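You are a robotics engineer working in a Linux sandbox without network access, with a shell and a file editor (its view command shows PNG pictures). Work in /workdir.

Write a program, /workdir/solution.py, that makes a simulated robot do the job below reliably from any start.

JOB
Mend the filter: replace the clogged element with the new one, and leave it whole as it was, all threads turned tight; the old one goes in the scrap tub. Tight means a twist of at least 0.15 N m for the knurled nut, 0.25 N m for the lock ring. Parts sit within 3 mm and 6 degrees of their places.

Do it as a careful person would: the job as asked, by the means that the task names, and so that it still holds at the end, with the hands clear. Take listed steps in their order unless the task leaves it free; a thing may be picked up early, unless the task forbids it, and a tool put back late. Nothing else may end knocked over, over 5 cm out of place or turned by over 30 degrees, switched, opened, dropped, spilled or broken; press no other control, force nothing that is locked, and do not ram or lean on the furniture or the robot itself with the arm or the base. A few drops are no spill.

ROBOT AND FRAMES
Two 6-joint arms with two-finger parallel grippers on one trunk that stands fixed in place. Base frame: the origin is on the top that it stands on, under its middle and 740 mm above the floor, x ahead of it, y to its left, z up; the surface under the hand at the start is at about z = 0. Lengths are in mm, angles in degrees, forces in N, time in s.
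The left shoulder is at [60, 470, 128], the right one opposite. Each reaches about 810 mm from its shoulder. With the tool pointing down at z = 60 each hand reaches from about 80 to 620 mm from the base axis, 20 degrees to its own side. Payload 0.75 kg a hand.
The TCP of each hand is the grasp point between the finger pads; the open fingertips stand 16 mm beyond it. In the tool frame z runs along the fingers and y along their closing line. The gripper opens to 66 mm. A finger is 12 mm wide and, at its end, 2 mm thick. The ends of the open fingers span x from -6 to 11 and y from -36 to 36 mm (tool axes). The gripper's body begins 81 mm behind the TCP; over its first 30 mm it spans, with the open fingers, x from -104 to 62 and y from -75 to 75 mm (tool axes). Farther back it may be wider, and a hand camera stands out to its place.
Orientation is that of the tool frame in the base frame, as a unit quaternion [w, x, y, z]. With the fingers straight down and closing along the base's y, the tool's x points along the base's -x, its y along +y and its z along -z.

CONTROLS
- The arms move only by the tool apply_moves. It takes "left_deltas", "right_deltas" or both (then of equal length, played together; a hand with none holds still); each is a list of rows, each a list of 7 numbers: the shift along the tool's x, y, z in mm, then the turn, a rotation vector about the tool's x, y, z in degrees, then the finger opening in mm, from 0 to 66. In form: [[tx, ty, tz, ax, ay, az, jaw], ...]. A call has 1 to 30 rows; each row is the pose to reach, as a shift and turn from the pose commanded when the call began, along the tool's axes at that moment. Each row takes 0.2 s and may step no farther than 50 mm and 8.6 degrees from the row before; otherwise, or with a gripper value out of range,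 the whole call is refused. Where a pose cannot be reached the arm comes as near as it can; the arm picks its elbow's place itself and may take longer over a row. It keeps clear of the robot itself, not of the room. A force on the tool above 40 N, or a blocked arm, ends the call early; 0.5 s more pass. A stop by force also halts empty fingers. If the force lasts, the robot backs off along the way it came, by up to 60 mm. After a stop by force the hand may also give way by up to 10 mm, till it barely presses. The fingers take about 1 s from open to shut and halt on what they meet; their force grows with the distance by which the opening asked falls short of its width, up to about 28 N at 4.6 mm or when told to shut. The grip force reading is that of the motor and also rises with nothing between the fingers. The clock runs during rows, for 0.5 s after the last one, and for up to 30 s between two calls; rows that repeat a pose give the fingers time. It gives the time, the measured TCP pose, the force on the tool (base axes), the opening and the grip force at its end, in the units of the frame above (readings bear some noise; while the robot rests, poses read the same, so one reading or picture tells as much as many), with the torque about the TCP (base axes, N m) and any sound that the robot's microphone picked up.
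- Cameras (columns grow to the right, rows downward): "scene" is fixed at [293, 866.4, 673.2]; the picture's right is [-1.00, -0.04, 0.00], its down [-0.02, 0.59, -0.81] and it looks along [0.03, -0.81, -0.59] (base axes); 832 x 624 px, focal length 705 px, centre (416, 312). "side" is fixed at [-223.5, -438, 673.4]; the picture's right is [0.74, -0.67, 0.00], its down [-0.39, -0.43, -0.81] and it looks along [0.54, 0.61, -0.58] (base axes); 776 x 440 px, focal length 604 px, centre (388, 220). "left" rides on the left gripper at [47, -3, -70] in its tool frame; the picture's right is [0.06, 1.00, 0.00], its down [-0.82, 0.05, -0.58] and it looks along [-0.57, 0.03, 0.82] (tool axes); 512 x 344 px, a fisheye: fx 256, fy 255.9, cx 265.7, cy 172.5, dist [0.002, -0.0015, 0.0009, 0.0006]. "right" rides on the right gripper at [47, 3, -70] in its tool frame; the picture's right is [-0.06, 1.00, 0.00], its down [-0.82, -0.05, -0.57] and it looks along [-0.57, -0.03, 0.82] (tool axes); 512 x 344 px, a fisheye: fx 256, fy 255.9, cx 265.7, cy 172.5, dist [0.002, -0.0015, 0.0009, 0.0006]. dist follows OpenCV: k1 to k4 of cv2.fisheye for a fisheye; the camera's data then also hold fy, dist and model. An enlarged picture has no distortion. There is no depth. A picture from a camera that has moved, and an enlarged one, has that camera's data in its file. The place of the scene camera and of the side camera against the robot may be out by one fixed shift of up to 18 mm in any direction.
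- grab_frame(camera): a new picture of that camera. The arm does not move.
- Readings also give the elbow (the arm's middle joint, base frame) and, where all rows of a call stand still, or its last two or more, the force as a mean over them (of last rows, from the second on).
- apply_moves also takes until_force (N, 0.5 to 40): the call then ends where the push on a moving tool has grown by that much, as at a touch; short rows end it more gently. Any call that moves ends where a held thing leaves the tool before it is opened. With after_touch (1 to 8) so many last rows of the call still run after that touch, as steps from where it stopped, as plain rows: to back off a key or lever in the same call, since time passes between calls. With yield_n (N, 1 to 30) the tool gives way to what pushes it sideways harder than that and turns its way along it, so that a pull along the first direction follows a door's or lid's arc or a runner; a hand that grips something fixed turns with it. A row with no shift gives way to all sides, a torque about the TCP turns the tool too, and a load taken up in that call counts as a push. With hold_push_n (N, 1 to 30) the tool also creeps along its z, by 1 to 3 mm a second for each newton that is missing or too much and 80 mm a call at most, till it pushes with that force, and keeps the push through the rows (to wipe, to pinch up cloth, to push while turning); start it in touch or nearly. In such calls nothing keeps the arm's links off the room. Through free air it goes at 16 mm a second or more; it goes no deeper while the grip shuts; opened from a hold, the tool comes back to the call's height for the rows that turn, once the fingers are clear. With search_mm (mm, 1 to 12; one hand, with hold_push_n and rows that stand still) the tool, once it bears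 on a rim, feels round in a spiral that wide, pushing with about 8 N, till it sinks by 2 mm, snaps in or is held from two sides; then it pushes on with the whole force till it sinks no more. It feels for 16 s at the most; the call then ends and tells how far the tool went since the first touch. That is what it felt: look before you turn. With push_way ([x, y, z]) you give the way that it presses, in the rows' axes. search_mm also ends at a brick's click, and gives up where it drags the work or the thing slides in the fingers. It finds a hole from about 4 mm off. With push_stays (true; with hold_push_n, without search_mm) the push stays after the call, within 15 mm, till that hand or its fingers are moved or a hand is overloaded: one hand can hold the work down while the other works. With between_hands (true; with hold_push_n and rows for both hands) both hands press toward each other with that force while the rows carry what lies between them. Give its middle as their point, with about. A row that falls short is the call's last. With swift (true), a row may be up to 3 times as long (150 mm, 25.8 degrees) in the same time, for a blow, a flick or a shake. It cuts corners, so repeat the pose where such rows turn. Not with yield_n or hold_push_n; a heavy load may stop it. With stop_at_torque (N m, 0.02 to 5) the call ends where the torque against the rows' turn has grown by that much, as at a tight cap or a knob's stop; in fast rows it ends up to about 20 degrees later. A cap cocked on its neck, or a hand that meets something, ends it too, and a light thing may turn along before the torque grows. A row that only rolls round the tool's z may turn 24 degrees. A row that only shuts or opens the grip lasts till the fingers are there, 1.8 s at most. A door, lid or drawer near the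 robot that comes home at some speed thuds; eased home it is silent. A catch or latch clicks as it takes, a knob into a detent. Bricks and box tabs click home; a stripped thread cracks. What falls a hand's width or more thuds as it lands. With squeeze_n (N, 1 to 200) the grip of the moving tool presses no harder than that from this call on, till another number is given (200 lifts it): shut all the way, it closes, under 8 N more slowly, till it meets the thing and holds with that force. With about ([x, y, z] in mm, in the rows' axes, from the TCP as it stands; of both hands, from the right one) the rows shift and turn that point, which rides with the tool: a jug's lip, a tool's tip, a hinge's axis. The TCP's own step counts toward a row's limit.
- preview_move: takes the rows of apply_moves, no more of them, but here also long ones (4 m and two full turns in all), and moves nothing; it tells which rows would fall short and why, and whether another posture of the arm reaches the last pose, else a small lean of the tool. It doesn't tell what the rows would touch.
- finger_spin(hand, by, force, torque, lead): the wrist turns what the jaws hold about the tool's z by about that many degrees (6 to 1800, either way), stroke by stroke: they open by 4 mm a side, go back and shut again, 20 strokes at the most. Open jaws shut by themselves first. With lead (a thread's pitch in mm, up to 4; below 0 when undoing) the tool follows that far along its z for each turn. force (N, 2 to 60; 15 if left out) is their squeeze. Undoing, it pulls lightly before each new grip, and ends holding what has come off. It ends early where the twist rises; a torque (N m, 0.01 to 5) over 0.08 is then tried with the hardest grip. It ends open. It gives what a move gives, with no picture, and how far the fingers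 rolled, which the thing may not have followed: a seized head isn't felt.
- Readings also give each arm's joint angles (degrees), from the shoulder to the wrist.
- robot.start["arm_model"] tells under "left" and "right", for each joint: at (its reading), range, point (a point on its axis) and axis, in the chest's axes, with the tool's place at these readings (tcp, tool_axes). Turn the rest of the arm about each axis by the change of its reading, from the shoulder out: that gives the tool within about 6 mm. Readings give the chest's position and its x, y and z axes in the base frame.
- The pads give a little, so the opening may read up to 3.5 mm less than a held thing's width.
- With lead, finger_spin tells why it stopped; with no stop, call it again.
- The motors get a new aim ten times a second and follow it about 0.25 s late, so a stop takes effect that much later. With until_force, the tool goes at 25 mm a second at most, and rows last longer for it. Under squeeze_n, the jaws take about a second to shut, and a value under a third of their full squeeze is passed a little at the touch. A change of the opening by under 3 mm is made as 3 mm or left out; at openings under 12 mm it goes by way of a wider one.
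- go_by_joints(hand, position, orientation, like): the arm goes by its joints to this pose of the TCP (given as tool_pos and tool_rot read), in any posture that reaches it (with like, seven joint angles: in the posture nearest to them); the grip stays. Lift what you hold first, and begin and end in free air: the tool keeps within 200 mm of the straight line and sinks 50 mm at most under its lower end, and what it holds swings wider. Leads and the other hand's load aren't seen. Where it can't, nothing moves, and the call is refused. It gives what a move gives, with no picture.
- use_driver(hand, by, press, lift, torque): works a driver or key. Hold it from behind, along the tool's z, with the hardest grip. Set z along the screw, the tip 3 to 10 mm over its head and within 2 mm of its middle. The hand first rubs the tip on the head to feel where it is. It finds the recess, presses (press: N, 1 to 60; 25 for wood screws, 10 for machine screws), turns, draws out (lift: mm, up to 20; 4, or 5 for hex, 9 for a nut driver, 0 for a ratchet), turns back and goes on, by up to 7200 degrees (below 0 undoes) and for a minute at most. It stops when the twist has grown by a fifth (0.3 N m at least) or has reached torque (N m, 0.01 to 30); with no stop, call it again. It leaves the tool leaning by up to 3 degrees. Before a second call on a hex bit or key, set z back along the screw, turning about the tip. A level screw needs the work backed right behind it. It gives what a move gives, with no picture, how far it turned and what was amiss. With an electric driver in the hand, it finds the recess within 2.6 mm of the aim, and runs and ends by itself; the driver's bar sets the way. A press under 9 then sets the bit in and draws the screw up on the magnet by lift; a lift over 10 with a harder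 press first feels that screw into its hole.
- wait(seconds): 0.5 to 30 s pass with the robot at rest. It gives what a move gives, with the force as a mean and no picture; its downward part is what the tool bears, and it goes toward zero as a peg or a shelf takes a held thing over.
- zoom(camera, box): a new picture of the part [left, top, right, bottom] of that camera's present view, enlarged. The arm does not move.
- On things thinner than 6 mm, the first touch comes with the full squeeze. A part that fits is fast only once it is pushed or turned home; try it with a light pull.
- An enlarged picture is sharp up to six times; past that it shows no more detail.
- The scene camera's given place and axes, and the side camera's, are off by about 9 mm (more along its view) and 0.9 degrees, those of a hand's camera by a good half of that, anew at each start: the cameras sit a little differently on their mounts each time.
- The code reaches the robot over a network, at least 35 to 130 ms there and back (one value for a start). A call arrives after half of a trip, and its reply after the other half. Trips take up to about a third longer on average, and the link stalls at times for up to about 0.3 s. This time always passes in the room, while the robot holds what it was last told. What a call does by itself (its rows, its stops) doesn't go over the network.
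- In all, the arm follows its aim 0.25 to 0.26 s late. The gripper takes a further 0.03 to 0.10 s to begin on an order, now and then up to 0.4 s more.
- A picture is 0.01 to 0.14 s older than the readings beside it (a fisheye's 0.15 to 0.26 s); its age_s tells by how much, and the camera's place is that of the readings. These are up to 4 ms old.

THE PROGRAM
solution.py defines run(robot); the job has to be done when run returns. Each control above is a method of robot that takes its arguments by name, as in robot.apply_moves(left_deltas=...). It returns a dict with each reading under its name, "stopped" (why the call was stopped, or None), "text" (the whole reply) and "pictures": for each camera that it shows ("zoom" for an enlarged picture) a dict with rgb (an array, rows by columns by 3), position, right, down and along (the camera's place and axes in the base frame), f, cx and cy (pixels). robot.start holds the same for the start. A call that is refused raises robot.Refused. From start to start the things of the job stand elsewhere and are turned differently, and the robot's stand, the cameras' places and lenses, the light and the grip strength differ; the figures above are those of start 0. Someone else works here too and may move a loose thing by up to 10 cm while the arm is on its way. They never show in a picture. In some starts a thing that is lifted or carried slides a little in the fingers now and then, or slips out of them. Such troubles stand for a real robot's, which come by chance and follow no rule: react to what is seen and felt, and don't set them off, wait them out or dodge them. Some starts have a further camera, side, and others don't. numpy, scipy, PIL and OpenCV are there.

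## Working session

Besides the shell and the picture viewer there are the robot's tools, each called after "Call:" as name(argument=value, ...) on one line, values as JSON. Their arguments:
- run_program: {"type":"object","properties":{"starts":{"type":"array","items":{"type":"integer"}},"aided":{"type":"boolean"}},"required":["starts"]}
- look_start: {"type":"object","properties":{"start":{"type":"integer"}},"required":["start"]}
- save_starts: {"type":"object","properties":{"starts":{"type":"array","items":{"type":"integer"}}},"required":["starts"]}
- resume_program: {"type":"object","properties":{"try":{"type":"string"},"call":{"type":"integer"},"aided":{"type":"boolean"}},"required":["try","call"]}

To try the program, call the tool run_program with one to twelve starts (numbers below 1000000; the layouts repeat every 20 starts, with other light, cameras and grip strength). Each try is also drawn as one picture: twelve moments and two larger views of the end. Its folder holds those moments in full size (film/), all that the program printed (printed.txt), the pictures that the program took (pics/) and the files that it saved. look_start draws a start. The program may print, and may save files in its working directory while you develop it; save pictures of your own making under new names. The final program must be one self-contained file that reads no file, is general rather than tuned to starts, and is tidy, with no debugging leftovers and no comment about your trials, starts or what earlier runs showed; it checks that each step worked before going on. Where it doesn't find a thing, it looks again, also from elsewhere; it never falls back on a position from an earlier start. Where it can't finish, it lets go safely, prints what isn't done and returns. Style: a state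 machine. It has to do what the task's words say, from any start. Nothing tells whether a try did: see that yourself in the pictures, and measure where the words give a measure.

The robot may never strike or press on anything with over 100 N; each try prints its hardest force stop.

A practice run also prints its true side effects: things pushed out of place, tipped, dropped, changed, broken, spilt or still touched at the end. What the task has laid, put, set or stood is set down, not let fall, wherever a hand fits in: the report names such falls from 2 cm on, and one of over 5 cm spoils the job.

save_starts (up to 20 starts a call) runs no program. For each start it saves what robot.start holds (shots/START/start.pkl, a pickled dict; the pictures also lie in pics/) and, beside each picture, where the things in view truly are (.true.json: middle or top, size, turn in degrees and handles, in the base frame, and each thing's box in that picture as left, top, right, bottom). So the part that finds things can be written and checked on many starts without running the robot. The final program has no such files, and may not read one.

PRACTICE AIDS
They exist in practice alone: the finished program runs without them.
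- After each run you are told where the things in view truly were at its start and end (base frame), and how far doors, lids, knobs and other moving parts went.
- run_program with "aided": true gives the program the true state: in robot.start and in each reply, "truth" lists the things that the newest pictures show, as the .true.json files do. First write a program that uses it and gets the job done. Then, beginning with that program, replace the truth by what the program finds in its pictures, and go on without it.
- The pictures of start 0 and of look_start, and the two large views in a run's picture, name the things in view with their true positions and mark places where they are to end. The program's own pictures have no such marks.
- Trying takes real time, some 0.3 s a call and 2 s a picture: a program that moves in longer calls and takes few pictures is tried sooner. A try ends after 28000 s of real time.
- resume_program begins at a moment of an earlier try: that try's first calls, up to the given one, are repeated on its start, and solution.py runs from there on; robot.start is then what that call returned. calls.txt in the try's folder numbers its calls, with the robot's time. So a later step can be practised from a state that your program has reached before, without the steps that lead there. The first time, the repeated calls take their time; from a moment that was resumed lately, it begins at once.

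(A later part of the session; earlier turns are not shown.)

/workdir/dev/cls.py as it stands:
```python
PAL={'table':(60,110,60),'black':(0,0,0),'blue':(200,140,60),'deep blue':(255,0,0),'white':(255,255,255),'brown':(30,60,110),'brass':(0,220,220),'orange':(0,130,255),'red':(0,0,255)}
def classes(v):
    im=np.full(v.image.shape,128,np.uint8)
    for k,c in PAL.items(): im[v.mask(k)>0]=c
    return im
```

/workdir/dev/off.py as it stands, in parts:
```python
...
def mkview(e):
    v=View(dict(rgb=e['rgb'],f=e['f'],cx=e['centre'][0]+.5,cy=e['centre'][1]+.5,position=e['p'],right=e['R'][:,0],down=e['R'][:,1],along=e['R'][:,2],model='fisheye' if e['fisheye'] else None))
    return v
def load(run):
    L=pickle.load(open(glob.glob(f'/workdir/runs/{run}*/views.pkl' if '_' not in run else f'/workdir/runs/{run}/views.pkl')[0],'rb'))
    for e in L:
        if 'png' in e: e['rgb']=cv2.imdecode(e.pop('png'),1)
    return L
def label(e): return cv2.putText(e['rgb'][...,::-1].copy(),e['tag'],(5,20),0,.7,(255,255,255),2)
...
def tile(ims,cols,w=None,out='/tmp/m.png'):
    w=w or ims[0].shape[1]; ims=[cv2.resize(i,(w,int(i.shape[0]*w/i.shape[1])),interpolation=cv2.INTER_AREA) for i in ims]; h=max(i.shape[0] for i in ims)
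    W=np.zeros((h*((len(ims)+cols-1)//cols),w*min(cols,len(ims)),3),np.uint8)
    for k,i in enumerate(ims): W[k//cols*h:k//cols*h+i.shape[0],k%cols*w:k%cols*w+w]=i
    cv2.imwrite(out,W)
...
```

```bash
cd /workdir; grep -v '  note\|    carry\|CHECKP' runs/022_start12/log.txt | cut -c1-200 | grep -v '^ *[0-9]*     scrap'; tail -22 runs/022_start12/log.txt | cut -c1-150
```

```text
    0 STATE gauge_left
   34   check 3 [0.19 0.42 1.14] [ 0.39  0.51  0.67 -0.96 -0.04  2.38 -7.84 -6.3   2.63  0.13  0.07  0.23  5.31 -1.59  0.19]
   40   errors [ 0.27  0.18 -0.25 -0.92  1.21  1.82 -7.98 -6.13  9.7   0.15  0.08  0.1   5.02  0.4  -0.12]
   56   check 7 [0.42 0.76 1.2 ] [ 0.34  0.4  -0.55 -1.02  1.32  1.94 -8.   -6.17  9.74  0.16  0.1   0.09  5.47 -0.26  0.02]
   56 STATE survey
  139 STATE gauge_right
  146   locate scrap tub v22 p=[200.58 -57.69  -0.  ] n=80 share=1.00 miss=0.18 x=[-2.13 -0.08 -0.   -0.   -0.   -0.46] [truth [201.0, -57.0] z0.0 yaw 154.0 tilt 0 age 0]
  158   locate scrap tub v24 p=[198.83 -59.93  -0.  ] n=80 share=1.00 miss=0.37 x=[-0.16 -0.48 -0.    0.    0.    0.29] [truth [201.0, -57.0] z0.0 yaw 154.0 tilt 0 age 0]
  165   locate scrap tub v26 p=[201.35 -59.14  -0.  ] n=78 share=0.97 miss=0.40 x=[ 0.19  1.   -0.    0.   -0.   -0.36] [truth [201.0, -57.0] z0.0 yaw 154.0 tilt 0 age 0]
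  170   locate scrap tub v28 p=[203.6  -57.35  -0.  ] n=79 share=0.99 miss=0.22 x=[-3.27  5.28 -0.   -0.    0.   -0.19] [truth [201.0, -57.0] z0.0 yaw 154.0 tilt 0 age 0]
  176   errors [ 0.16 -0.06  0.19 -0.2  -0.26  0.22  1.05  1.38 -1.01  0.41 -0.1   0.03  0.28  1.95 -0.45]
  176   check 5 [0.27 0.48 1.14] [ 0.16 -0.06  0.19 -0.2  -0.26  0.22  1.05  1.38 -1.01  0.41 -0.1   0.03  0.28  1.95 -0.45]
  179 STATE take_off
  196   gripped      p=[267.41  99.17 158.91] dp=[-0.17  0.22 -0.37] dR=[ 0.19  0.01 -0.01] q6=-1.9 F=[ 0.8 -1.8 -0.1] M=[ 0.06  0.23 -0.02] gap=50.5 foot=[267.16  99.7   75.15]
  198    NOTE 104 heard: pop
  203   grip bowl guard v31  [17.73  0.24 81.96] tilt 12.0 gap 50.5 foot [266.72 100.09 189.97] [truth [270.0, 100.0] z189.0 yaw -90.0 tilt 0 age 0]
  204 STATE put_aside
  212   grip bowl guard v33  [17.69  0.29 81.94] tilt 12.0 gap 50.5 foot [315.66 539.75  24.71] [truth [318.0, 539.0] z23.0 yaw -14.0 tilt 0 age 0]
  216   release      p=[317.95 539.92  84.85] dp=[2.68 0.16 5.03] dR=[ 0.38 -0.91  0.01] q6=-1.5 F=[-3.9 -0.3 11. ] M=[-0.09  0.03 -0.03] gap=50.5 foot=[319.01 540.72   1.04]
  223   locate bowl guard v34 p=[317.33 540.64   0.  ] n=43 share=0.48 miss=1.23 x=[ 7.69  1.18  0.   -0.    0.    0.  ] [truth [319.0, 539.0] z0.0 yaw -15.0 tilt 0 age 0]
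  224 STATE undo_ring
  241    slow settle 7s [-0.91 -1.03  0.2 ] bias [ 0.    0.03 -0.02  0.05  0.   -0.09]
  416   gives_way False
  435   gives_way True
  445 STATE take_off
  467   gripped      p=[267.36  98.25 153.57] dp=[-0.21 -0.7   0.43] dR=[-0.1   0.21 -0.01] q6=-2.1 F=[-1.5  1.2  0.2] M=[-0.01 -0.07  0.09] gap=42.6 foot=[267.16  99.7   64.  ]
  474   grip bowl v35 slid [17.65 -0.02 86.83] tilt 10.3 gap 42.6 foot [266.69  96.86 202.58] [truth [269.0, 99.0] z201.0 yaw -91.0 tilt 1 age 0]
  476 STATE put_aside
  482   grip bowl v37  [17.78 -0.02 86.15] tilt 10.1 gap 42.6 foot [298.13 389.96  24.5 ] [truth [301.0, 389.0] z22.0 yaw -49.0 tilt 1 age 0]
  486   release      p=[305.79 387.23  90.51] dp=[ 3.84 -2.14  6.57] dR=[-0.43 -0.72 -0.23] q6=-2.3 F=[-2.7  1.1 12.3] M=[0.04 0.21 0.02] gap=42.6 foot=[304.94 387.2    2.55]
  492   locate bowl v38 p=[303.15 388.67   0.  ] n=131 share=0.83 miss=0.51 x=[ 0.08 -0.41  0.   -0.    0.    0.  ] [truth [304.0, 388.0] z0.0 yaw -50.0 tilt 0 age 0]
  493 STATE undo_nut
  520    slow settle 10s [ 0.71  0.97 -0.71] bias [ 0.02  0.19 -0.23  0.03  0.13  0.03]
  523   gripped      p=[266.44 100.13 156.99] dp=[-0.29  0.17 -0.51] dR=[0.12 0.23 0.05] q6=-152.0 F=[ 1. -1.  1.] M=[ 0.09  0.13 -0.03] gap=23.6 foot=[267.16  99.7  139.  ]
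  536   gripped      p=[266.74 100.13 159.09] dp=[0.01 0.18 0.76] dR=[0.12 0.23 0.16] q6=-151.9 F=[ 1.4 -3.5  4.3] M=[ 0.19  0.09 -0.02] gap=23.9 foot=[267.16  99.7  139.83]
  550   gripped      p=[266.34 100.03 159.49] dp=[-0.38  0.08  0.32] dR=[0.12 0.23 0.16] q6=-151.8 F=[-0.5  1.2 -0.4] M=[ 0.01 -0.12 -0.02] gap=23.9 foot=[267.16  99.7  140.67]
  566   gripped      p=[267.24  99.53 159.68] dp=[ 0.51 -0.43 -0.32] dR=[-0.09 -0.07  0.16] q6=-151.8 F=[ 2.4 -4.2  3.6] M=[ 0.27  0.04 -0.02] gap=22.4 foot=[267.16  99.7  141.5 ]
  580   gripped      p=[267.04 100.03 161.58] dp=[0.31 0.08 0.75] dR=[-0.06  0.04  0.17] q6=-151.9 F=[ 0.  -0.5  2.3] M=[0.1  0.01 0.02] gap=23.9 foot=[267.16  99.7  142.33]
  596   gripped      p=[266.64  99.83 162.09] dp=[-0.08 -0.12  0.42] dR=[-0.06  0.04  0.17] q6=-151.8 F=[ 2.  -3.7  2.7] M=[ 0.07  0.03 -0.02] gap=23.6 foot=[267.16  99.7  143.17]
  603   gives_way False
  615   gripped      p=[267.13  99.54 161.47] dp=[ 0.41 -0.42 -1.03] dR=[-0.13  0.19  0.17] q6=-151.9 F=[ 2.4 -3.9 -0.6] M=[ 0.11 -0.03 -0.04] gap=23.9 foot=[267.16  99.7  144.  ]
  622   gives_way False
  634   gripped      p=[266.25 100.34 162.81] dp=[-0.48  0.38 -0.53] dR=[0.23 0.2  0.07] q6=-151.9 F=[-2.   3.2 -0.3] M=[-0.12 -0.12  0.  ] gap=23.9 foot=[267.16  99.7  144.83]
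  641   gives_way True
  645   grip knurled nut v39  [ 1.94  0.31 18.29] tilt -0.0 gap 23.9 foot [266.9   99.68 164.35] [truth [270.0, 100.0] z164.0 yaw 143.0 tilt 0 age 0]
  648 STATE put_aside
  655   grip knurled nut v41  [ 2.04  0.23 18.  ] tilt -0.0 gap 23.9 foot [178.42 271.52  23.95] [truth [181.0, 271.0] z22.0 yaw -5.0 tilt 1 age 0]
  658   release      p=[180.3  267.32  16.47] dp=[-0.55 -0.81  2.47] dR=[-0.18  0.12 -0.1 ] q6=-2.2 F=[-2.4  0.7 11. ] M=[ 0.17 -0.08  0.08] gap=23.9 foot=[179.41 269.13  -1.53]
  664   locate knurled nut v42 p=[179.67 268.97   0.  ] n=54 share=0.64 miss=0.86 x=[-1.87  1.96  0.    0.    0.   -0.  ] [truth [182.0, 269.0] z0.0 yaw -5.0 tilt 0 age 0]
  665 STATE take_off
  684   gripped      p=[268.69  96.2  144.92] dp=[ 0.07 -0.88  0.42] dR=[-0.25  0.12 -0.1 ] q6=-2.2 F=[ 1.3 -2.2  0.3] M=[-0.02 -0.06  0.03] gap=32.7 foot=[267.16  99.7  127.  ]
  685   grip baffle disc v43  [ 4.04  0.28 17.86] tilt -0.0 gap 32.7 foot [266.93  99.79 127.04] [truth [270.0, 100.0] z127.0 yaw -90.0 tilt 0 age 0]
  690   grip baffle disc v44  [ 4.03  0.28 17.89] tilt -0.0 gap 32.7 foot [267.63  98.99 166.77] [truth [270.0, 99.0] z167.0 yaw -90.0 tilt 0 age 0]
  692 STATE put_aside
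  698   grip baffle disc v46  [ 4.26  0.36 17.93] tilt -0.0 gap 32.3 foot [121.93 239.48  23.12] [truth [125.0, 240.0] z22.0 yaw -103.0 tilt 0 age 0]
  702   release      p=[122.4  233.72  16.5 ] dp=[ 1.67 -2.07  2.56] dR=[-0.55  0.08  0.14] q6=-2.4 F=[-0.5  2.1  8.2] M=[ 0.01 -0.16  0.07] gap=31.5 foot=[121.63 237.76  -1.47]
  709   locate baffle disc v47 p=[121.55 237.94   0.  ] n=78 share=0.95 miss=0.39 x=[-1.33  2.06  0.   -0.    0.   -0.  ] [truth [124.0, 238.0] z0.0 yaw -99.0 tilt 0 age 0]
  710 STATE take_off
  730   gripped      p=[268.4   97.87 135.63] dp=[-0.11  0.74  0.13] dR=[-0.06  0.    0.04] q6=-2.0 F=[ 1.6 -3.3  0.4] M=[ 0.05  0.06 -0.01] gap=25.1 foot=[267.05  99.74 118.  ]
  731   grip end seal v48  [ 2.49  0.27 17.29] tilt 0.0 gap 25.1 foot [267.32 100.16 118.34] [truth [270.0, 100.0] z118.0 yaw -90.0 tilt 0 age 0]
  736   grip end seal v49  [ 2.49  0.26 17.28] tilt -0.0 gap 25.1 foot [266.41 101.07 165.81] [truth [269.0, 101.0] z165.0 yaw -90.0 tilt 0 age 0]
  737 STATE put_aside
  744   grip end seal v51  [ 2.49  0.28 17.25] tilt -0.0 gap 25.1 foot [239.97 242.35  24.21] [truth [242.0, 242.0] z24.0 yaw -51.0 tilt 0 age 0]
  748   release      p=[243.93 238.12  16.23] dp=[ 1.72 -0.68  2.98] dR=[-0.21 -0.09  0.12] q6=27.6 F=[-0.4  1.8  6.9] M=[ 0.08  0.01 -0.06] gap=24.3 foot=[241.74 239.25  -1.03]
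  753   locate end seal v52 p=[241.33 239.18   0.  ] n=80 share=1.00 miss=0.49 x=[-1.75  0.11  0.   -0.    0.    0.  ] [truth [244.0, 239.0] z0.0 yaw -45.0 tilt 0 age 0]
  754 STATE take_off
  754   plan left clogged element [200.96 -58.66   4.  ] 20.0 0
  769   gripped      p=[268.33  96.81 111.95] dp=[-0.27 -0.46 -0.05] dR=[-0.27  0.14 -0.1 ] q6=-2.2 F=[ 1.  -2.3  0.4] M=[-0.01 -0.06  0.  ] gap=25.8 foot=[267.14  99.88  82.  ]
  770   grip clogged element v53  [ 3.42  0.33 29.85] tilt 0.2 gap 25.8 foot [266.88  99.82  82.09] [truth [269.0, 100.0] z82.0 yaw -90.0 tilt 0 age 0]
  776   grip clogged element v54  [ 3.29  0.44 29.95] tilt 0.1 gap 25.8 foot [267.04 100.49 166.05] [truth [270.0, 101.0] z166.0 yaw -89.0 tilt 0 age 0]
  777 STATE scrap
  782   locate scrap tub v55 p=[197.9  -56.75  -0.  ] n=54 share=0.68 miss=0.09 x=[ 2.06 -3.67 -0.    0.   -0.    0.27] [truth [201.0, -57.0] z0.0 yaw 154.0 tilt 0 age 0]
  785   grip clogged element v56  [ 3.32  0.42 29.8 ] tilt -0.2 gap 25.8 foot [197.49 -54.78  62.06] [truth [200.0, -55.0] z63.0 yaw -104.0 tilt 0 age 0]
  790   release      p=[198.96 -60.43  32.95] dp=[ 0.63 -0.43  3.14] dR=[-0.49 -0.19 -0.08] q6=-2.0 F=[ 0.9 -5.   2.6] M=[ 0.18 -0.03 -0.03] gap=25.8 foot=[198.64 -57.43   3.11]
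  796 STATE put_on
  796   plan left new element [368.01 172.32  -0.  ] 16.3 0
  805   locate new element v57 p=[368.04 173.04  -0.  ] n=106 share=1.00 miss=0.25 x=[ 1.78 -2.53 -0.   -0.    0.    0.  ] [truth [370.0, 173.0] z0.0 yaw 83.0 tilt 0 age 0]
  814   gripped      p=[369.9  170.46  30.07] dp=[ 0.32 -0.01  0.07] dR=[-0.23 -0.1  -0.05] q6=-17.1 F=[ 2.2 -1.4  0.6] M=[0.03 0.08 0.  ] gap=27.0 foot=[368.04 173.04  -0.  ]
  817   grip new element v58  [ 3.22  0.29 30.39] tilt 0.9 gap 27.0 foot [368.88 172.78  25.8 ] [truth [371.0, 173.0] z26.0 yaw 83.0 tilt 0 age 0]
  818 STATE put_on
  823   grip new element v59  [ 3.23  0.31 30.42] tilt 0.9 gap 27.0 foot [267.42  99.16 165.49] [truth [270.0, 100.0] z165.0 yaw 81.0 tilt 1 age 0]
  835   release      p=[268.92  96.58 112.  ] dp=[ 0.78 -0.75  2.53] dR=[-0.38 -0.03  0.05] q6=-2.1 F=[ 0.3 -0.4  1.7] M=[-0.09 -0.02 -0.03] gap=27.0 foot=[267.87  98.92  81.52]
  841 STATE put_on
  841   plan left end seal [241.33 239.18   0.  ] 18.5 0
  848   locate end seal v60 p=[241.58 239.02   0.01] n=78 share=0.97 miss=0.55 x=[-1.24  0.23  0.   -0.    0.    0.  ] [truth [244.0, 239.0] z0.0 yaw -45.0 tilt 0 age 0]
  856   gripped      p=[244.13 238.53  16.74] dp=[-0.23  0.63 -0.76] dR=[-0.05  0.11  0.26] q6=27.7 F=[0.3 0.  0.1] M=[-0.06  0.03 -0.01] gap=24.3 foot=[241.58 239.02   0.01]
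  859   grip end seal v61  [ 2.99  0.27 15.77] tilt -0.0 gap 24.3 foot [241.65 240.2   26.53] [truth [244.0, 240.0] z26.0 yaw -45.0 tilt 0 age 0]
  860 STATE put_on
  866   grip end seal v62  [ 2.99  0.28 15.86] tilt -0.0 gap 24.3 foot [265.69  99.56 167.41] [truth [268.0, 100.0] z167.0 yaw -84.0 tilt 1 age 0]
  879   release      p=[268.29  96.76 134.01] dp=[ 0.01 -0.36  3.14] dR=[-0.35 -0.24 -0.03] q6=-1.9 F=[ 0.  -0.6  4.7] M=[0.2  0.09 0.04] gap=24.3 foot=[267.15  99.41 118.12]
  884 STATE put_on
  884   plan left baffle disc [121.55 237.94   0.  ] 19.6 0
  891   locate baffle disc v63 p=[121.23 237.98   0.01] n=79 share=0.96 miss=0.39 x=[-1.33  1.79  0.   -0.    0.   -0.  ] [truth [124.0, 238.0] z0.0 yaw -99.0 tilt 0 age 0]
  898   gripped      p=[122.42 234.73  17.13] dp=[ 0.43 -0.35 -0.38] dR=[-0.06  0.3  -0.18] q6=-2.7 F=[0.2 0.1 0.3] M=[0.1  0.01 0.05] gap=31.5 foot=[121.23 237.98   0.01]
  901   grip baffle disc v64  [ 4.02  0.38 16.53] tilt -0.0 gap 31.5 foot [122.92 236.67  26.48] [truth [125.0, 237.0] z26.0 yaw -99.0 tilt 0 age 0]
  902 STATE put_on
  908   grip baffle disc v65  [ 4.04  0.39 16.55] tilt -0.0 gap 31.5 foot [268.86 100.41 168.69] [truth [272.0, 101.0] z168.0 yaw -84.0 tilt 0 age 0]
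  918   release      p=[268.99  95.59 143.71] dp=[ 0.29 -0.56  3.16] dR=[-0.38 -0.08 -0.1 ] q6=-2.1 F=[ 1.1 -1.1  4.5] M=[0.1  0.   0.03] gap=31.5 foot=[267.39  99.2  127.13]
  924 STATE put_on
  924   plan left knurled nut [179.67 268.97   0.  ] 20.0 0
  931   locate knurled nut v66 p=[179.51 269.13   0.01] n=51 share=0.61 miss=0.94 x=[-1.4   2.03  0.    0.    0.   -0.  ] [truth [182.0, 269.0] z0.0 yaw -5.0 tilt 0 age 0]
  938   gripped      p=[180.14 267.43  18.49] dp=[ 0.37 -1.27 -0.01] dR=[-0.13 -0.05  0.11] q6=-1.8 F=[ 1.8 -1.7  0.5] M=[ 0.11  0.03 -0.05] gap=23.9 foot=[179.51 269.13   0.01]
  941   grip knurled nut v67  [ 2.26  0.24 16.9 ] tilt 0.0 gap 23.9 foot [179.05 268.26  26.9 ] [truth [181.0, 268.0] z25.0 yaw -5.0 tilt 0 age 0]
  942 STATE put_on
  953   grip knurled nut v68  [ 2.25  0.29 17.03] tilt -0.0 gap 23.9 foot [265.02 101.02 167.9 ] [truth [268.0, 102.0] z167.0 yaw 144.0 tilt 0 age 0]
  902 STATE put_on
  908   grip baffle disc v65  [ 4.04  0.39 16.55] tilt -0.0 gap 31.5 foot [268.86 100.41 168.69] [truth [272.0, 101.0] z168.0 yaw -84.0 tilt 0 age 0]
  911     carry [267.07  99.87 156.  ] miss [ 0.03  2.65 -0.64] F [-0.7  0.7 -0.9]
  914     carry [267.07  99.87 140.  ] miss [-0.2  -0.07 -0.21] F [ 0.   1.4 -0.5]
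  916     carry [267.07  99.87 133.  ] miss [ 0.02  0.6  -0.73] F [ 0.4  2.1 -1.5]
  918     carry [267.07  99.87 124.  ] miss [ 0.32 -0.67  3.13] F [ 1.1 -1.1  4.5]
  918   release      p=[268.99  95.59 143.71] dp=[ 0.29 -0.56  3.16] dR=[-0.38 -0.08 -0.1 ] q6=-2.1 F=[ 1.1 -1.1  4.5] M=[0.1  0.   0.03] gap=31.5 foo
  924 CHECKPOINT put_on call 554 ['baffle disc']
  924     scrap tub [197.9  -56.75] bowl guard [317.33 540.64] bowl [303.15 388.67] knurled nut [179.67 268.97]
  924 STATE put_on
  924   plan left knurled nut [179.67 268.97   0.  ] 20.0 0
  931   locate knurled nut v66 p=[179.51 269.13   0.01] n=51 share=0.61 miss=0.94 x=[-1.4   2.03  0.    0.    0.   -0.  ] [truth [182.0, 269.0] z0.0 y
  938   gripped      p=[180.14 267.43  18.49] dp=[ 0.37 -1.27 -0.01] dR=[-0.13 -0.05  0.11] q6=-1.8 F=[ 1.8 -1.7  0.5] M=[ 0.11  0.03 -0.05] gap=23.9 
  940     carry [179.51 269.13  25.01] miss [-0.16 -1.19  0.31] F [ 0.1 -3.7 -1.2]
  941   grip knurled nut v67  [ 2.26  0.24 16.9 ] tilt 0.0 gap 23.9 foot [179.05 268.26  26.9 ] [truth [181.0, 268.0] z25.0 yaw -5.0 tilt 0 age 0]
  942 CHECKPOINT put_on call 566 ['baffle disc']
  942     scrap tub [197.9  -56.75] bowl guard [317.33 540.64] bowl [303.15 388.67]
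  942 STATE put_on
  953   grip knurled nut v68  [ 2.25  0.29 17.03] tilt -0.0 gap 23.9 foot [265.02 101.02 167.9 ] [truth [268.0, 102.0] z167.0 yaw 144.0 tilt 0 age 0]
  956     carry [267.07  99.87 156.  ] miss [-0.96  1.02 -0.5 ] F [-1.8  4.2 -2.8]
  961     carry [267.07  99.87 143.  ] miss [-0.13 -0.56  2.86] F [-0.3  0.8  0.8]
  962 CHECKPOINT start_nut call 577 ['baffle disc']
```

```bash
cd /workdir; for s in 0 2 3 5 8; do echo == $s; grep '  check\|slow\|NOTE\|slid\|cpu\|SEEK\|REVIEW' runs/022_start$s/log.txt | cut -c1-200; grep -B12 -A14 Traceback runs/022_start$s/log.txt | grep -v '^    [ ~^]*$' | cut -c1-200; done
```

```text
== 0
   34   check 3 [0.21 0.36 1.5 ] [ 0.33 -0.14  0.47  0.27  0.68  0.96  7.71 -0.99  0.15 -0.37  0.41 -0.   -4.38  3.74  0.74]
   58   check 7 [0.56 1.1  1.75] [ 0.51  0.1  -0.05  0.17  0.92  1.3   6.98 -1.13  1.45 -0.3   0.5  -0.12 -3.88  2.12  1.1 ]
  179   check 5 [0.19 0.33 0.68] [ 0.44  0.16  0.13 -0.9  -0.57  1.85 -4.86  2.79  5.54  0.41 -0.17 -0.17  8.24  6.66 -0.1 ]
  199    slow settle 6s [-0.73 -0.64  0.04] bias [-0.01  0.31 -0.23  0.    0.11  0.  ]
  207    slow settle 6s [-0.02  0.35  0.24] bias [ 0.01  0.18 -0.2   0.    0.11  0.  ]
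  209    NOTE 113 heard: pop
  390    slow settle 6s [-0.64 -0.44 -0.19] bias [-0.19 -0.06 -0.08  0.26 -0.11 -0.29]
  482   grip bowl v35 slid [15.05 -0.04 86.37] tilt 9.4 gap 42.8 foot [315.04 145.44 203.01] [truth [321.0, 151.0] z201.0 yaw -90.0 tilt 1 age 0]
  802   SEEK clogged element
  802   SEEK clogged element
  806   locate clogged element v60 p=[201.11 -95.57   0.  ] n=106 share=1.00 miss=0.19 x=[-0.89 -1.57  0.   -0.   -0.   -0.  ] [truth [200.0, -94.0] z0.0 yaw -110.0 tilt 0 age 0]
  808 CHECKPOINT scrap call 455 []
  808     scrap tub [ 350.74 -180.24] new element [420.49 -21.96] bowl guard [317.86 540.22] bowl [303.55 388.73] knurled nut [179.3  283.37] baffle disc [180.63 208.22] end seal [119.5  253.22] clogg
  808 STATE scrap
  808   plan left clogged element [ 201.11  -95.57    0.    350.74 -180.24    4.  ] -1.6 45
  808   plan right clogged element [ 201.11  -95.57    0.    350.74 -180.24    4.  ] 20.0 0
  808   plan left clogged element [201.11 -95.57   0.  ] 17.8 15
  808   plan right clogged element [201.11 -95.57   0.  ] 20.0 0
  814   locate clogged element v61 p=[199.68 -94.87   0.  ] n=52 share=0.49 miss=0.54 x=[-0.49 -0.23  0.    0.    0.   -0.  ] [truth [200.0, -94.0] z0.0 yaw -110.0 tilt 0 age 0]
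  826   gripped      p=[200.39 -91.53  30.4 ] dp=[-0.35  0.54  0.4 ] dR=[0.06 0.08 0.11] q6=-1.8 F=[ 0.1  0.  -1. ] M=[-0.1  -0.01  0.  ] gap=27.1 foot=[199.68 -94.87   0.  ]
  828     carry [199.68 -94.87  25.  ] miss [-1.09  1.22 -0.33] F [ 0.3  1.4 -0.9]
  829 Traceback (most recent call last):
  File "solution.py", line 1550, in drive
    state = getattr(job, state)()
  File "solution.py", line 1403, in scrap
    self.pick(arm, OLD, tilt)
  File "solution.py", line 1073, in pick
    self.check_grip(arm)
  File "solution.py", line 1488, in g
    r = f(self, *a, **k)
  File "solution.py", line 999, in check_grip
    raise Setback(f'the {part.name} is not in the hand')
<run_path>.Setback: the clogged element is not in the hand

== 2
   34   check 3 [0.2  0.44 1.35] [  0.53   0.11  -0.2   -0.76  -2.05  -4.05   1.08  -2.55   1.09  -0.04   0.25   0.24  14.43 -11.21  -0.03]
   56   check 7 [0.24 0.75 1.19] [  0.51   0.05   0.05  -0.76  -2.25  -4.27   0.74  -2.48   0.27  -0.02   0.28   0.09  14.6  -11.22  -0.05]
  176   check 5 [0.22 0.55 1.66] [ 1.85  0.06 -0.02 -1.41  2.05  2.17 -8.01 -2.25 -3.96  0.72  0.19  0.21  1.92 -8.96 -0.72]
  198    slow settle 7s [0.31 0.24 0.62] bias [ 0.02  0.01 -0.06  0.    0.    0.  ]
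  203    NOTE 109 heard: pop
  219   grip bowl guard v33 slid [16.98  0.39 85.5 ] tilt 10.4 gap 50.2 foot [315.44 539.33  20.  ] [truth [307.0, 539.0] z19.0 yaw -18.0 tilt 1 age 0]
  466   grip bowl v35 slid [17.83 -0.28 85.3 ] tilt 10.1 gap 42.6 foot [327.71  46.42 203.5 ] [truth [322.0, 48.0] z202.0 yaw -90.0 tilt 1 age 0]
  639   grip knurled nut v41 slid [ 1.41  0.12 17.7 ] tilt -10.2 gap 23.8 foot [225.58 212.34  25.92] [truth [220.0, 213.0] z24.0 yaw -22.0 tilt 0 age 0]
  760   grip clogged element v53 slid [ 6.59  0.12 28.18] tilt 7.2 gap 26.4 foot [326.06  48.14  84.17] [truth [320.0, 49.0] z82.0 yaw -90.0 tilt 0 age 0]
  766   grip clogged element v54 slid [ 6.66  0.16 29.15] tilt 10.8 gap 26.4 foot [325.25  49.6  165.22] [truth [320.0, 51.0] z164.0 yaw -90.0 tilt 0 age 0]
  778   grip clogged element v57 slid [ 6.57  0.15 28.12] tilt 7.0 gap 26.4 foot [ 217.77 -106.68   68.22] [truth [213.0, -107.0] z64.0 yaw -122.0 tilt 4 age 0]
  817   grip new element v59 slid [ 9.17  0.18 31.47] tilt 17.7 gap 27.1 foot [347.45 -99.32  32.14] [truth [343.0, -99.0] z32.0 yaw -78.0 tilt 1 age 0]
  787   release      p=[ 217.48 -112.27   36.7 ] dp=[ 0.52 -2.77 12.99] dR=[-1.33 -0.32 -0.29] q6=-11.9 F=[-1.8  6.6  4.6] M=[-0.11 -0.06  0.02] gap=25.1 foot=[ 217.78 -109.82    7.92]
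  793 CHECKPOINT put_on call 462 []
  793     scrap tub [ 217.09 -106.38] new element [346.   -97.02] bowl guard [316.53 540.91] bowl [318.25 390.2 ] knurled nut [226.09 209.72] baffle disc [165.94 179.49] end seal [195.95 269.9 ]
  793 STATE put_on
  793   plan left new element [346.   -97.02  -0.  ] 8.6 15
  799   locate new element v58 p=[346.6  -95.82   0.  ] n=94 share=0.89 miss=0.29 x=[ 1.84 -0.2   0.    0.    0.    0.  ] [truth [342.0, -95.0] z0.0 yaw -78.0 tilt 0 age 0]
  814   gripped      p=[347.33 -96.42  33.15] dp=[ 0.47 -0.44  1.8 ] dR=[ 0.01 -0.34  0.02] q6=37.6 F=[-0.7  3.3 -0.2] M=[-0.04  0.06  0.  ] gap=27.1 foot=[346.6  -95.82   0.  ]
  816     carry [346.6  -95.82  25.  ] miss [ 0.05 -2.44  6.85] F [0.  0.1 0.7]
  817   grip new element v59 slid [ 9.17  0.18 31.47] tilt 17.7 gap 27.1 foot [347.45 -99.32  32.14] [truth [343.0, -99.0] z32.0 yaw -78.0 tilt 1 age 0]
  818 CHECKPOINT put_on call 482 []
  818     scrap tub [ 217.09 -106.38] bowl guard [316.53 540.91] bowl [318.25 390.2 ] knurled nut [226.09 209.72] baffle disc [165.94 179.49] end seal [195.95 269.9 ]
  818 STATE put_on
  818 Traceback (most recent call last):
  File "solution.py", line 1550, in drive
    state = getattr(job, state)()
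  File "solution.py", line 1429, in put_on
    self.use(arm).travel(at(self.stud, height) - upright() @ arm.load.foot, upright())
  File "solution.py", line 774, in travel
    self.follow(None if end is None else self.route(end))
  File "solution.py", line 758, in follow
    raise Setback(f'the {self.side} arm finds no way')
<run_path>.Setback: the left arm finds no way

  818   left         p=[347.71 -99.43  64.62] dp=[ 0.19 -3.02  6.48] dR=[-0.52 -0.36 -0.13] q6=36.1 F=[ 1.1 -1.7  0.5] M=[0.06 0.09 0.  ] gap=27.1 foot=[347.41 -99.18  31.85]
  820   right        p=[ 292.07 -406.93  308.56] dp=[-0.53  0.64 -0.44] dR=[0.07 0.28 0.19] q6=-2.0 F=[-0.2  0.8  0.5] M=[0.03 0.01 0.04] gap=66.0 
== 3
   32   check 3 [0.34 0.65 1.21] [ 0.44  0.58 -0.16 -6.5   1.11  2.85  0.18 -3.05  0.78  0.19 -0.46  0.05 -2.4  -1.48  1.12]
   55   check 7 [0.33 0.8  1.31] [ 0.46  0.15  0.31 -6.42  1.04  2.93  0.02 -2.92  1.27  0.21 -0.44 -0.02 -3.79 -0.3   1.26]
  175   check 5 [0.32 0.62 3.01] [ 2.88  0.39 -0.56 -4.02  1.35  1.19 -7.41 -1.04  5.65 -0.16 -0.28  0.2  12.2  -2.95  1.4 ]
  193    NOTE 100 heard: pop
  616   grip knurled nut v39 slid [ 0.83 -0.02 15.19] tilt -16.7 gap 23.7 foot [275.74 112.16 166.99] [truth [270.0, 101.0] z163.0 yaw 144.0 tilt 0 age 0]
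  627   grip knurled nut v41 slid [ 0.63  0.18 17.17] tilt -5.8 gap 23.7 foot [180.5  271.22  20.92] [truth [178.0, 262.0] z14.0 yaw -75.0 tilt 17 age 0]
  742   grip clogged element v53 slid [ 7.83  0.15 27.72] tilt 7.1 gap 26.0 foot [276.4  111.51  84.29] [truth [270.0, 100.0] z82.0 yaw -90.0 tilt 0 age 0]
  742   grip clogged element v53 slid [ 7.83  0.15 27.72] tilt 7.1 gap 26.0 foot [276.4  111.51  84.29] [truth [270.0, 100.0] z82.0 yaw -90.0 tilt 0 age 0]
  744     carry [276.27 111.48  99.29] miss [-0.74  0.41 -0.61] F [ 0.3  0.3 -0.9]
  747     carry [276.27 111.48 166.  ] miss [-0.9   0.52  0.02] F [ 0.3 -0.6 -0.2]
  748   grip clogged element v54  [ 7.36  0.1  28.07] tilt 7.7 gap 25.3 foot [275.71 111.51 165.9 ] [truth [270.0, 100.0] z164.0 yaw -83.0 tilt 1 age 0]
  750 CHECKPOINT scrap call 427 []
  750     scrap tub [276.38 -93.12] new element [166.19  27.85] bowl guard [314.   539.05] bowl [286.6  389.93] knurled nut [181.13 269.02] baffle disc [120.7  239.48] end seal [135.13 162.79]
  750 STATE scrap
  754   locate scrap tub v55 p=[302.3  -85.98  -0.  ] n=46 share=0.57 miss=0.14 x=[ 5.23 -2.18 -0.   -0.   -0.   -1.26] [truth [290.0, -96.0] z0.0 yaw -95.0 tilt 0 age 0]
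  755 CHECKPOINT scrap call 431 []
  755     scrap tub [302.3  -85.98] new element [166.19  27.85] bowl guard [314.   539.05] bowl [286.6  389.93] knurled nut [181.13 269.02] baffle disc [120.7  239.48] end seal [135.13 162.79]
  755 STATE scrap
  758   locate scrap tub v56 p=[301.59 -85.87  -0.  ] n=57 share=0.71 miss=0.14 x=[ 3.92 -6.2   0.    0.   -0.   -0.21] [truth [290.0, -96.0] z0.0 yaw -95.0 tilt 0 age 0]
  758 Traceback (most recent call last):
  File "solution.py", line 1550, in drive
    state = getattr(job, state)()
  File "solution.py", line 1410, in scrap
    self.hold_over(arm, spot, 60)
  File "solution.py", line 1092, in hold_over
    self.use(arm).travel(spot + height * UP - R @ foot, R)
  File "solution.py", line 774, in travel
    self.follow(None if end is None else self.route(end))
  File "solution.py", line 758, in follow
    raise Setback(f'the {self.side} arm finds no way')
<run_path>.Setback: the left arm finds no way
== 5
   31   check 3 [0.24 0.55 1.6 ] [-0.92 -0.19 -0.39  1.93 -1.72 -1.88  2.26 -1.15  0.41 -0.18 -0.08  0.1   1.4   1.14 -1.85]
   53   check 7 [0.51 0.95 2.05] [-1.08  0.31 -0.52  1.92 -2.13 -2.43  1.63 -1.03 -1.96 -0.14  0.03  0.07  4.06 -0.46 -2.1 ]
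  173   check 5 [0.24 0.89 3.99] [ 0.94  0.37  0.1  -6.11 -1.3   0.95  1.4  -1.4  -4.82  0.14  0.17  0.18  1.39 -0.88 -1.08]
  192    NOTE 102 heard: pop
  448   grip bowl v36 slid [18.27 -0.03 85.74] tilt 10.0 gap 42.5 foot [281.33 147.28 202.46] [truth [270.0, 150.0] z201.0 yaw -87.0 tilt 0 age 0]
  561    NOTE 300 stopped in row 7 (left hand): the held thing left the tool; the commanded pose is now the measured one
  466   locate bowl v39 p=[317.7  389.36   0.  ] n=116 share=0.73 miss=0.74 x=[-1.9   0.31  0.   -0.    0.01  0.  ] [truth [306.0, 390.0] z0.0 yaw -49.0 tilt 0 age 0]
  467 CHECKPOINT undo_nut call 253 ['knurled nut']
  467     scrap tub [226.03 -17.85] new element [341.3  -41.41] bowl guard [319.13 541.02] bowl [317.7  389.36]
  467 STATE undo_nut
  486   gripped      p=[281.36 148.23 157.26] dp=[ 0.82 -0.   -0.24] dR=[ 0.11 -0.02  0.29] q6=-147.3 F=[ 0.4 -1.8  1.9] M=[ 0.    0.15 -0.02] gap=22.3 foot=[281.   148.01 139.  ]
  499   gripped      p=[280.84 148.42 158.54] dp=[0.29 0.19 0.2 ] dR=[0.25 0.08 0.27] q6=-147.3 F=[ 0.9 -1.4  0. ] M=[ 0.06  0.1  -0.03] gap=24.1 foot=[281.   148.01 139.83]
  512   gripped      p=[280.8  148.52 159.52] dp=[0.26 0.29 0.36] dR=[ 0.31 -0.17  0.04] q6=-147.4 F=[-1.   1.3 -1. ] M=[-0.02 -0.11  0.03] gap=23.8 foot=[281.   148.01 140.67]
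  524   gripped      p=[280.72 148.22 160.14] dp=[ 0.18 -0.01  0.14] dR=[ 0.22 -0.03  0.27] q6=-147.2 F=[-1.7  3.1 -0.4] M=[-0.17 -0.1   0.  ] gap=22.3 foot=[281.   148.01 141.5 ]
  538   gripped      p=[280.01 148.7  160.72] dp=[-0.54  0.47 -0.12] dR=[0.38 0.17 0.15] q6=-147.4 F=[-0.3  1.6  0.1] M=[ 0.02  0.1  -0.02] gap=24.1 foot=[281.   148.01 142.33]
  552   gripped      p=[281.94 148.14 161.24] dp=[ 1.4  -0.09 -0.43] dR=[ 0.22 -0.04 -0.08] q6=-147.7 F=[ 0.4 -0.2  0.6] M=[-0.04 -0.02  0.01] gap=23.4 foot=[281.   148.01 143.17]
  558   gives_way True
  561    NOTE 300 stopped in row 7 (left hand): the held thing left the tool; the commanded pose is now the measured one
  561 Traceback (most recent call last):
  File "solution.py", line 1550, in drive
    state = getattr(job, state)()
  File "solution.py", line 1383, in undo_nut
    self.lift_clear()
  File "solution.py", line 1294, in lift_clear
    arm.carry(at(self.stud, arm.foot[2] + 15), step=3)
  File "solution.py", line 1488, in g
    r = f(self, *a, **k)
  File "solution.py", line 778, in carry
    self.move(foot - self.goal.R @ self.load.foot, step=step)
  File "solution.py", line 769, in move
== 8
   33   check 3 [0.25 0.37 0.71] [ -1.55   0.19   0.63   2.65   2.58  -1.31   1.62   0.41  -2.44   0.02   0.08   0.02 -16.83  12.39  -1.55]
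   56   check 7 [0.41 0.71 1.33] [ -1.67  -0.15   0.32   2.7    3.22  -1.63   1.25   0.46   2.05  -0.01   0.11   0.05 -17.29  14.29  -1.78]
  174   check 5 [0.32 1.06 2.08] [-1.31 -0.15 -0.39  4.99 -0.73  1.74  5.95 -1.89 -2.22  0.16  0.54  0.09  1.31  5.41  1.1 ]
  200    NOTE 107 heard: pop
  205   grip bowl guard v31  [17.59 -0.01 81.51] tilt 11.8 gap 50.3 foot [317.19  51.28 189.55] [truth [320.0, 51.0] z189.0 yaw -90.0 tilt 0 age 0]
  206 CHECKPOINT put_aside call 111 ['bowl']
  206     scrap tub [ 390.63 -161.63] new element [266.42 -34.08]
  206 STATE put_aside
  215   grip bowl guard v33  [16.65  0.13 82.56] tilt 10.8 gap 50.2 foot [313.05 540.66  21.47] [truth [327.0, 541.0] z21.0 yaw -18.0 tilt 0 age 0]
  217     carry [315. 540.   4.] miss [-0.4  0.2 -0.8] F [-0.8 -0.5 -0.7]
  218     carry [315. 540.  -4.] miss [2.91 1.12 4.12] F [-2.6 -0.2  6. ]
  218   release      p=[316.64 540.61  84.33] dp=[2.22 0.9  4.11] dR=[ 0.14 -0.47  0.13] q6=1.8 F=[-2.6 -0.2  6. ] M=[0.1  0.04 0.04] gap=50.2 foot=[317.91 541.12   0.12]
  224   locate bowl guard v34 p=[315.73 540.26   0.  ] n=64 share=0.71 miss=0.31 x=[ 4.07  1.02  0.    0.    0.   -0.  ] [truth [329.0, 541.0] z0.0 yaw -18.0 tilt 0 age 0]
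  225 CHECKPOINT undo_ring call 124 ['bowl']
  225     scrap tub [ 390.63 -161.63] new element [266.42 -34.08] bowl guard [315.73 540.26]
  225 STATE undo_ring
  234 Traceback (most recent call last):
  File "solution.py", line 1550, in drive
    state = getattr(job, state)()
  File "solution.py", line 1363, in undo_ring
    self.grip_ring(near, z)
  File "solution.py", line 1337, in grip_ring
    arm.move(*self.ring_pose(swing, z), step=8)
  File "solution.py", line 769, in move
    self.follow(None if end is None else self.line(self.aim, end, step), **options)
  File "solution.py", line 758, in follow
    raise Setback(f'the {self.side} arm finds no way')
<run_path>.Setback: the left arm finds no way
```

```bash
cd /workdir; cat > /tmp/t.py <<'E'
exec(open('dev/off.py').read()); exec(open('dev/cls.py').read())
ims=[]
for s,ks in ((0,(53,62)),(2,(41,53,59)),(3,(39,53)),(12,(39,53))):
    L=load(f'022_start{s}')
    for k in ks:
        e=L[k]; v=mkview(e); e['tag']=f'{s} '+e['tag']; ims+=[label(e),classes(v)]
tile(ims,6,300)
E
python3 /tmp/t.py
```

```text
(no output)
```

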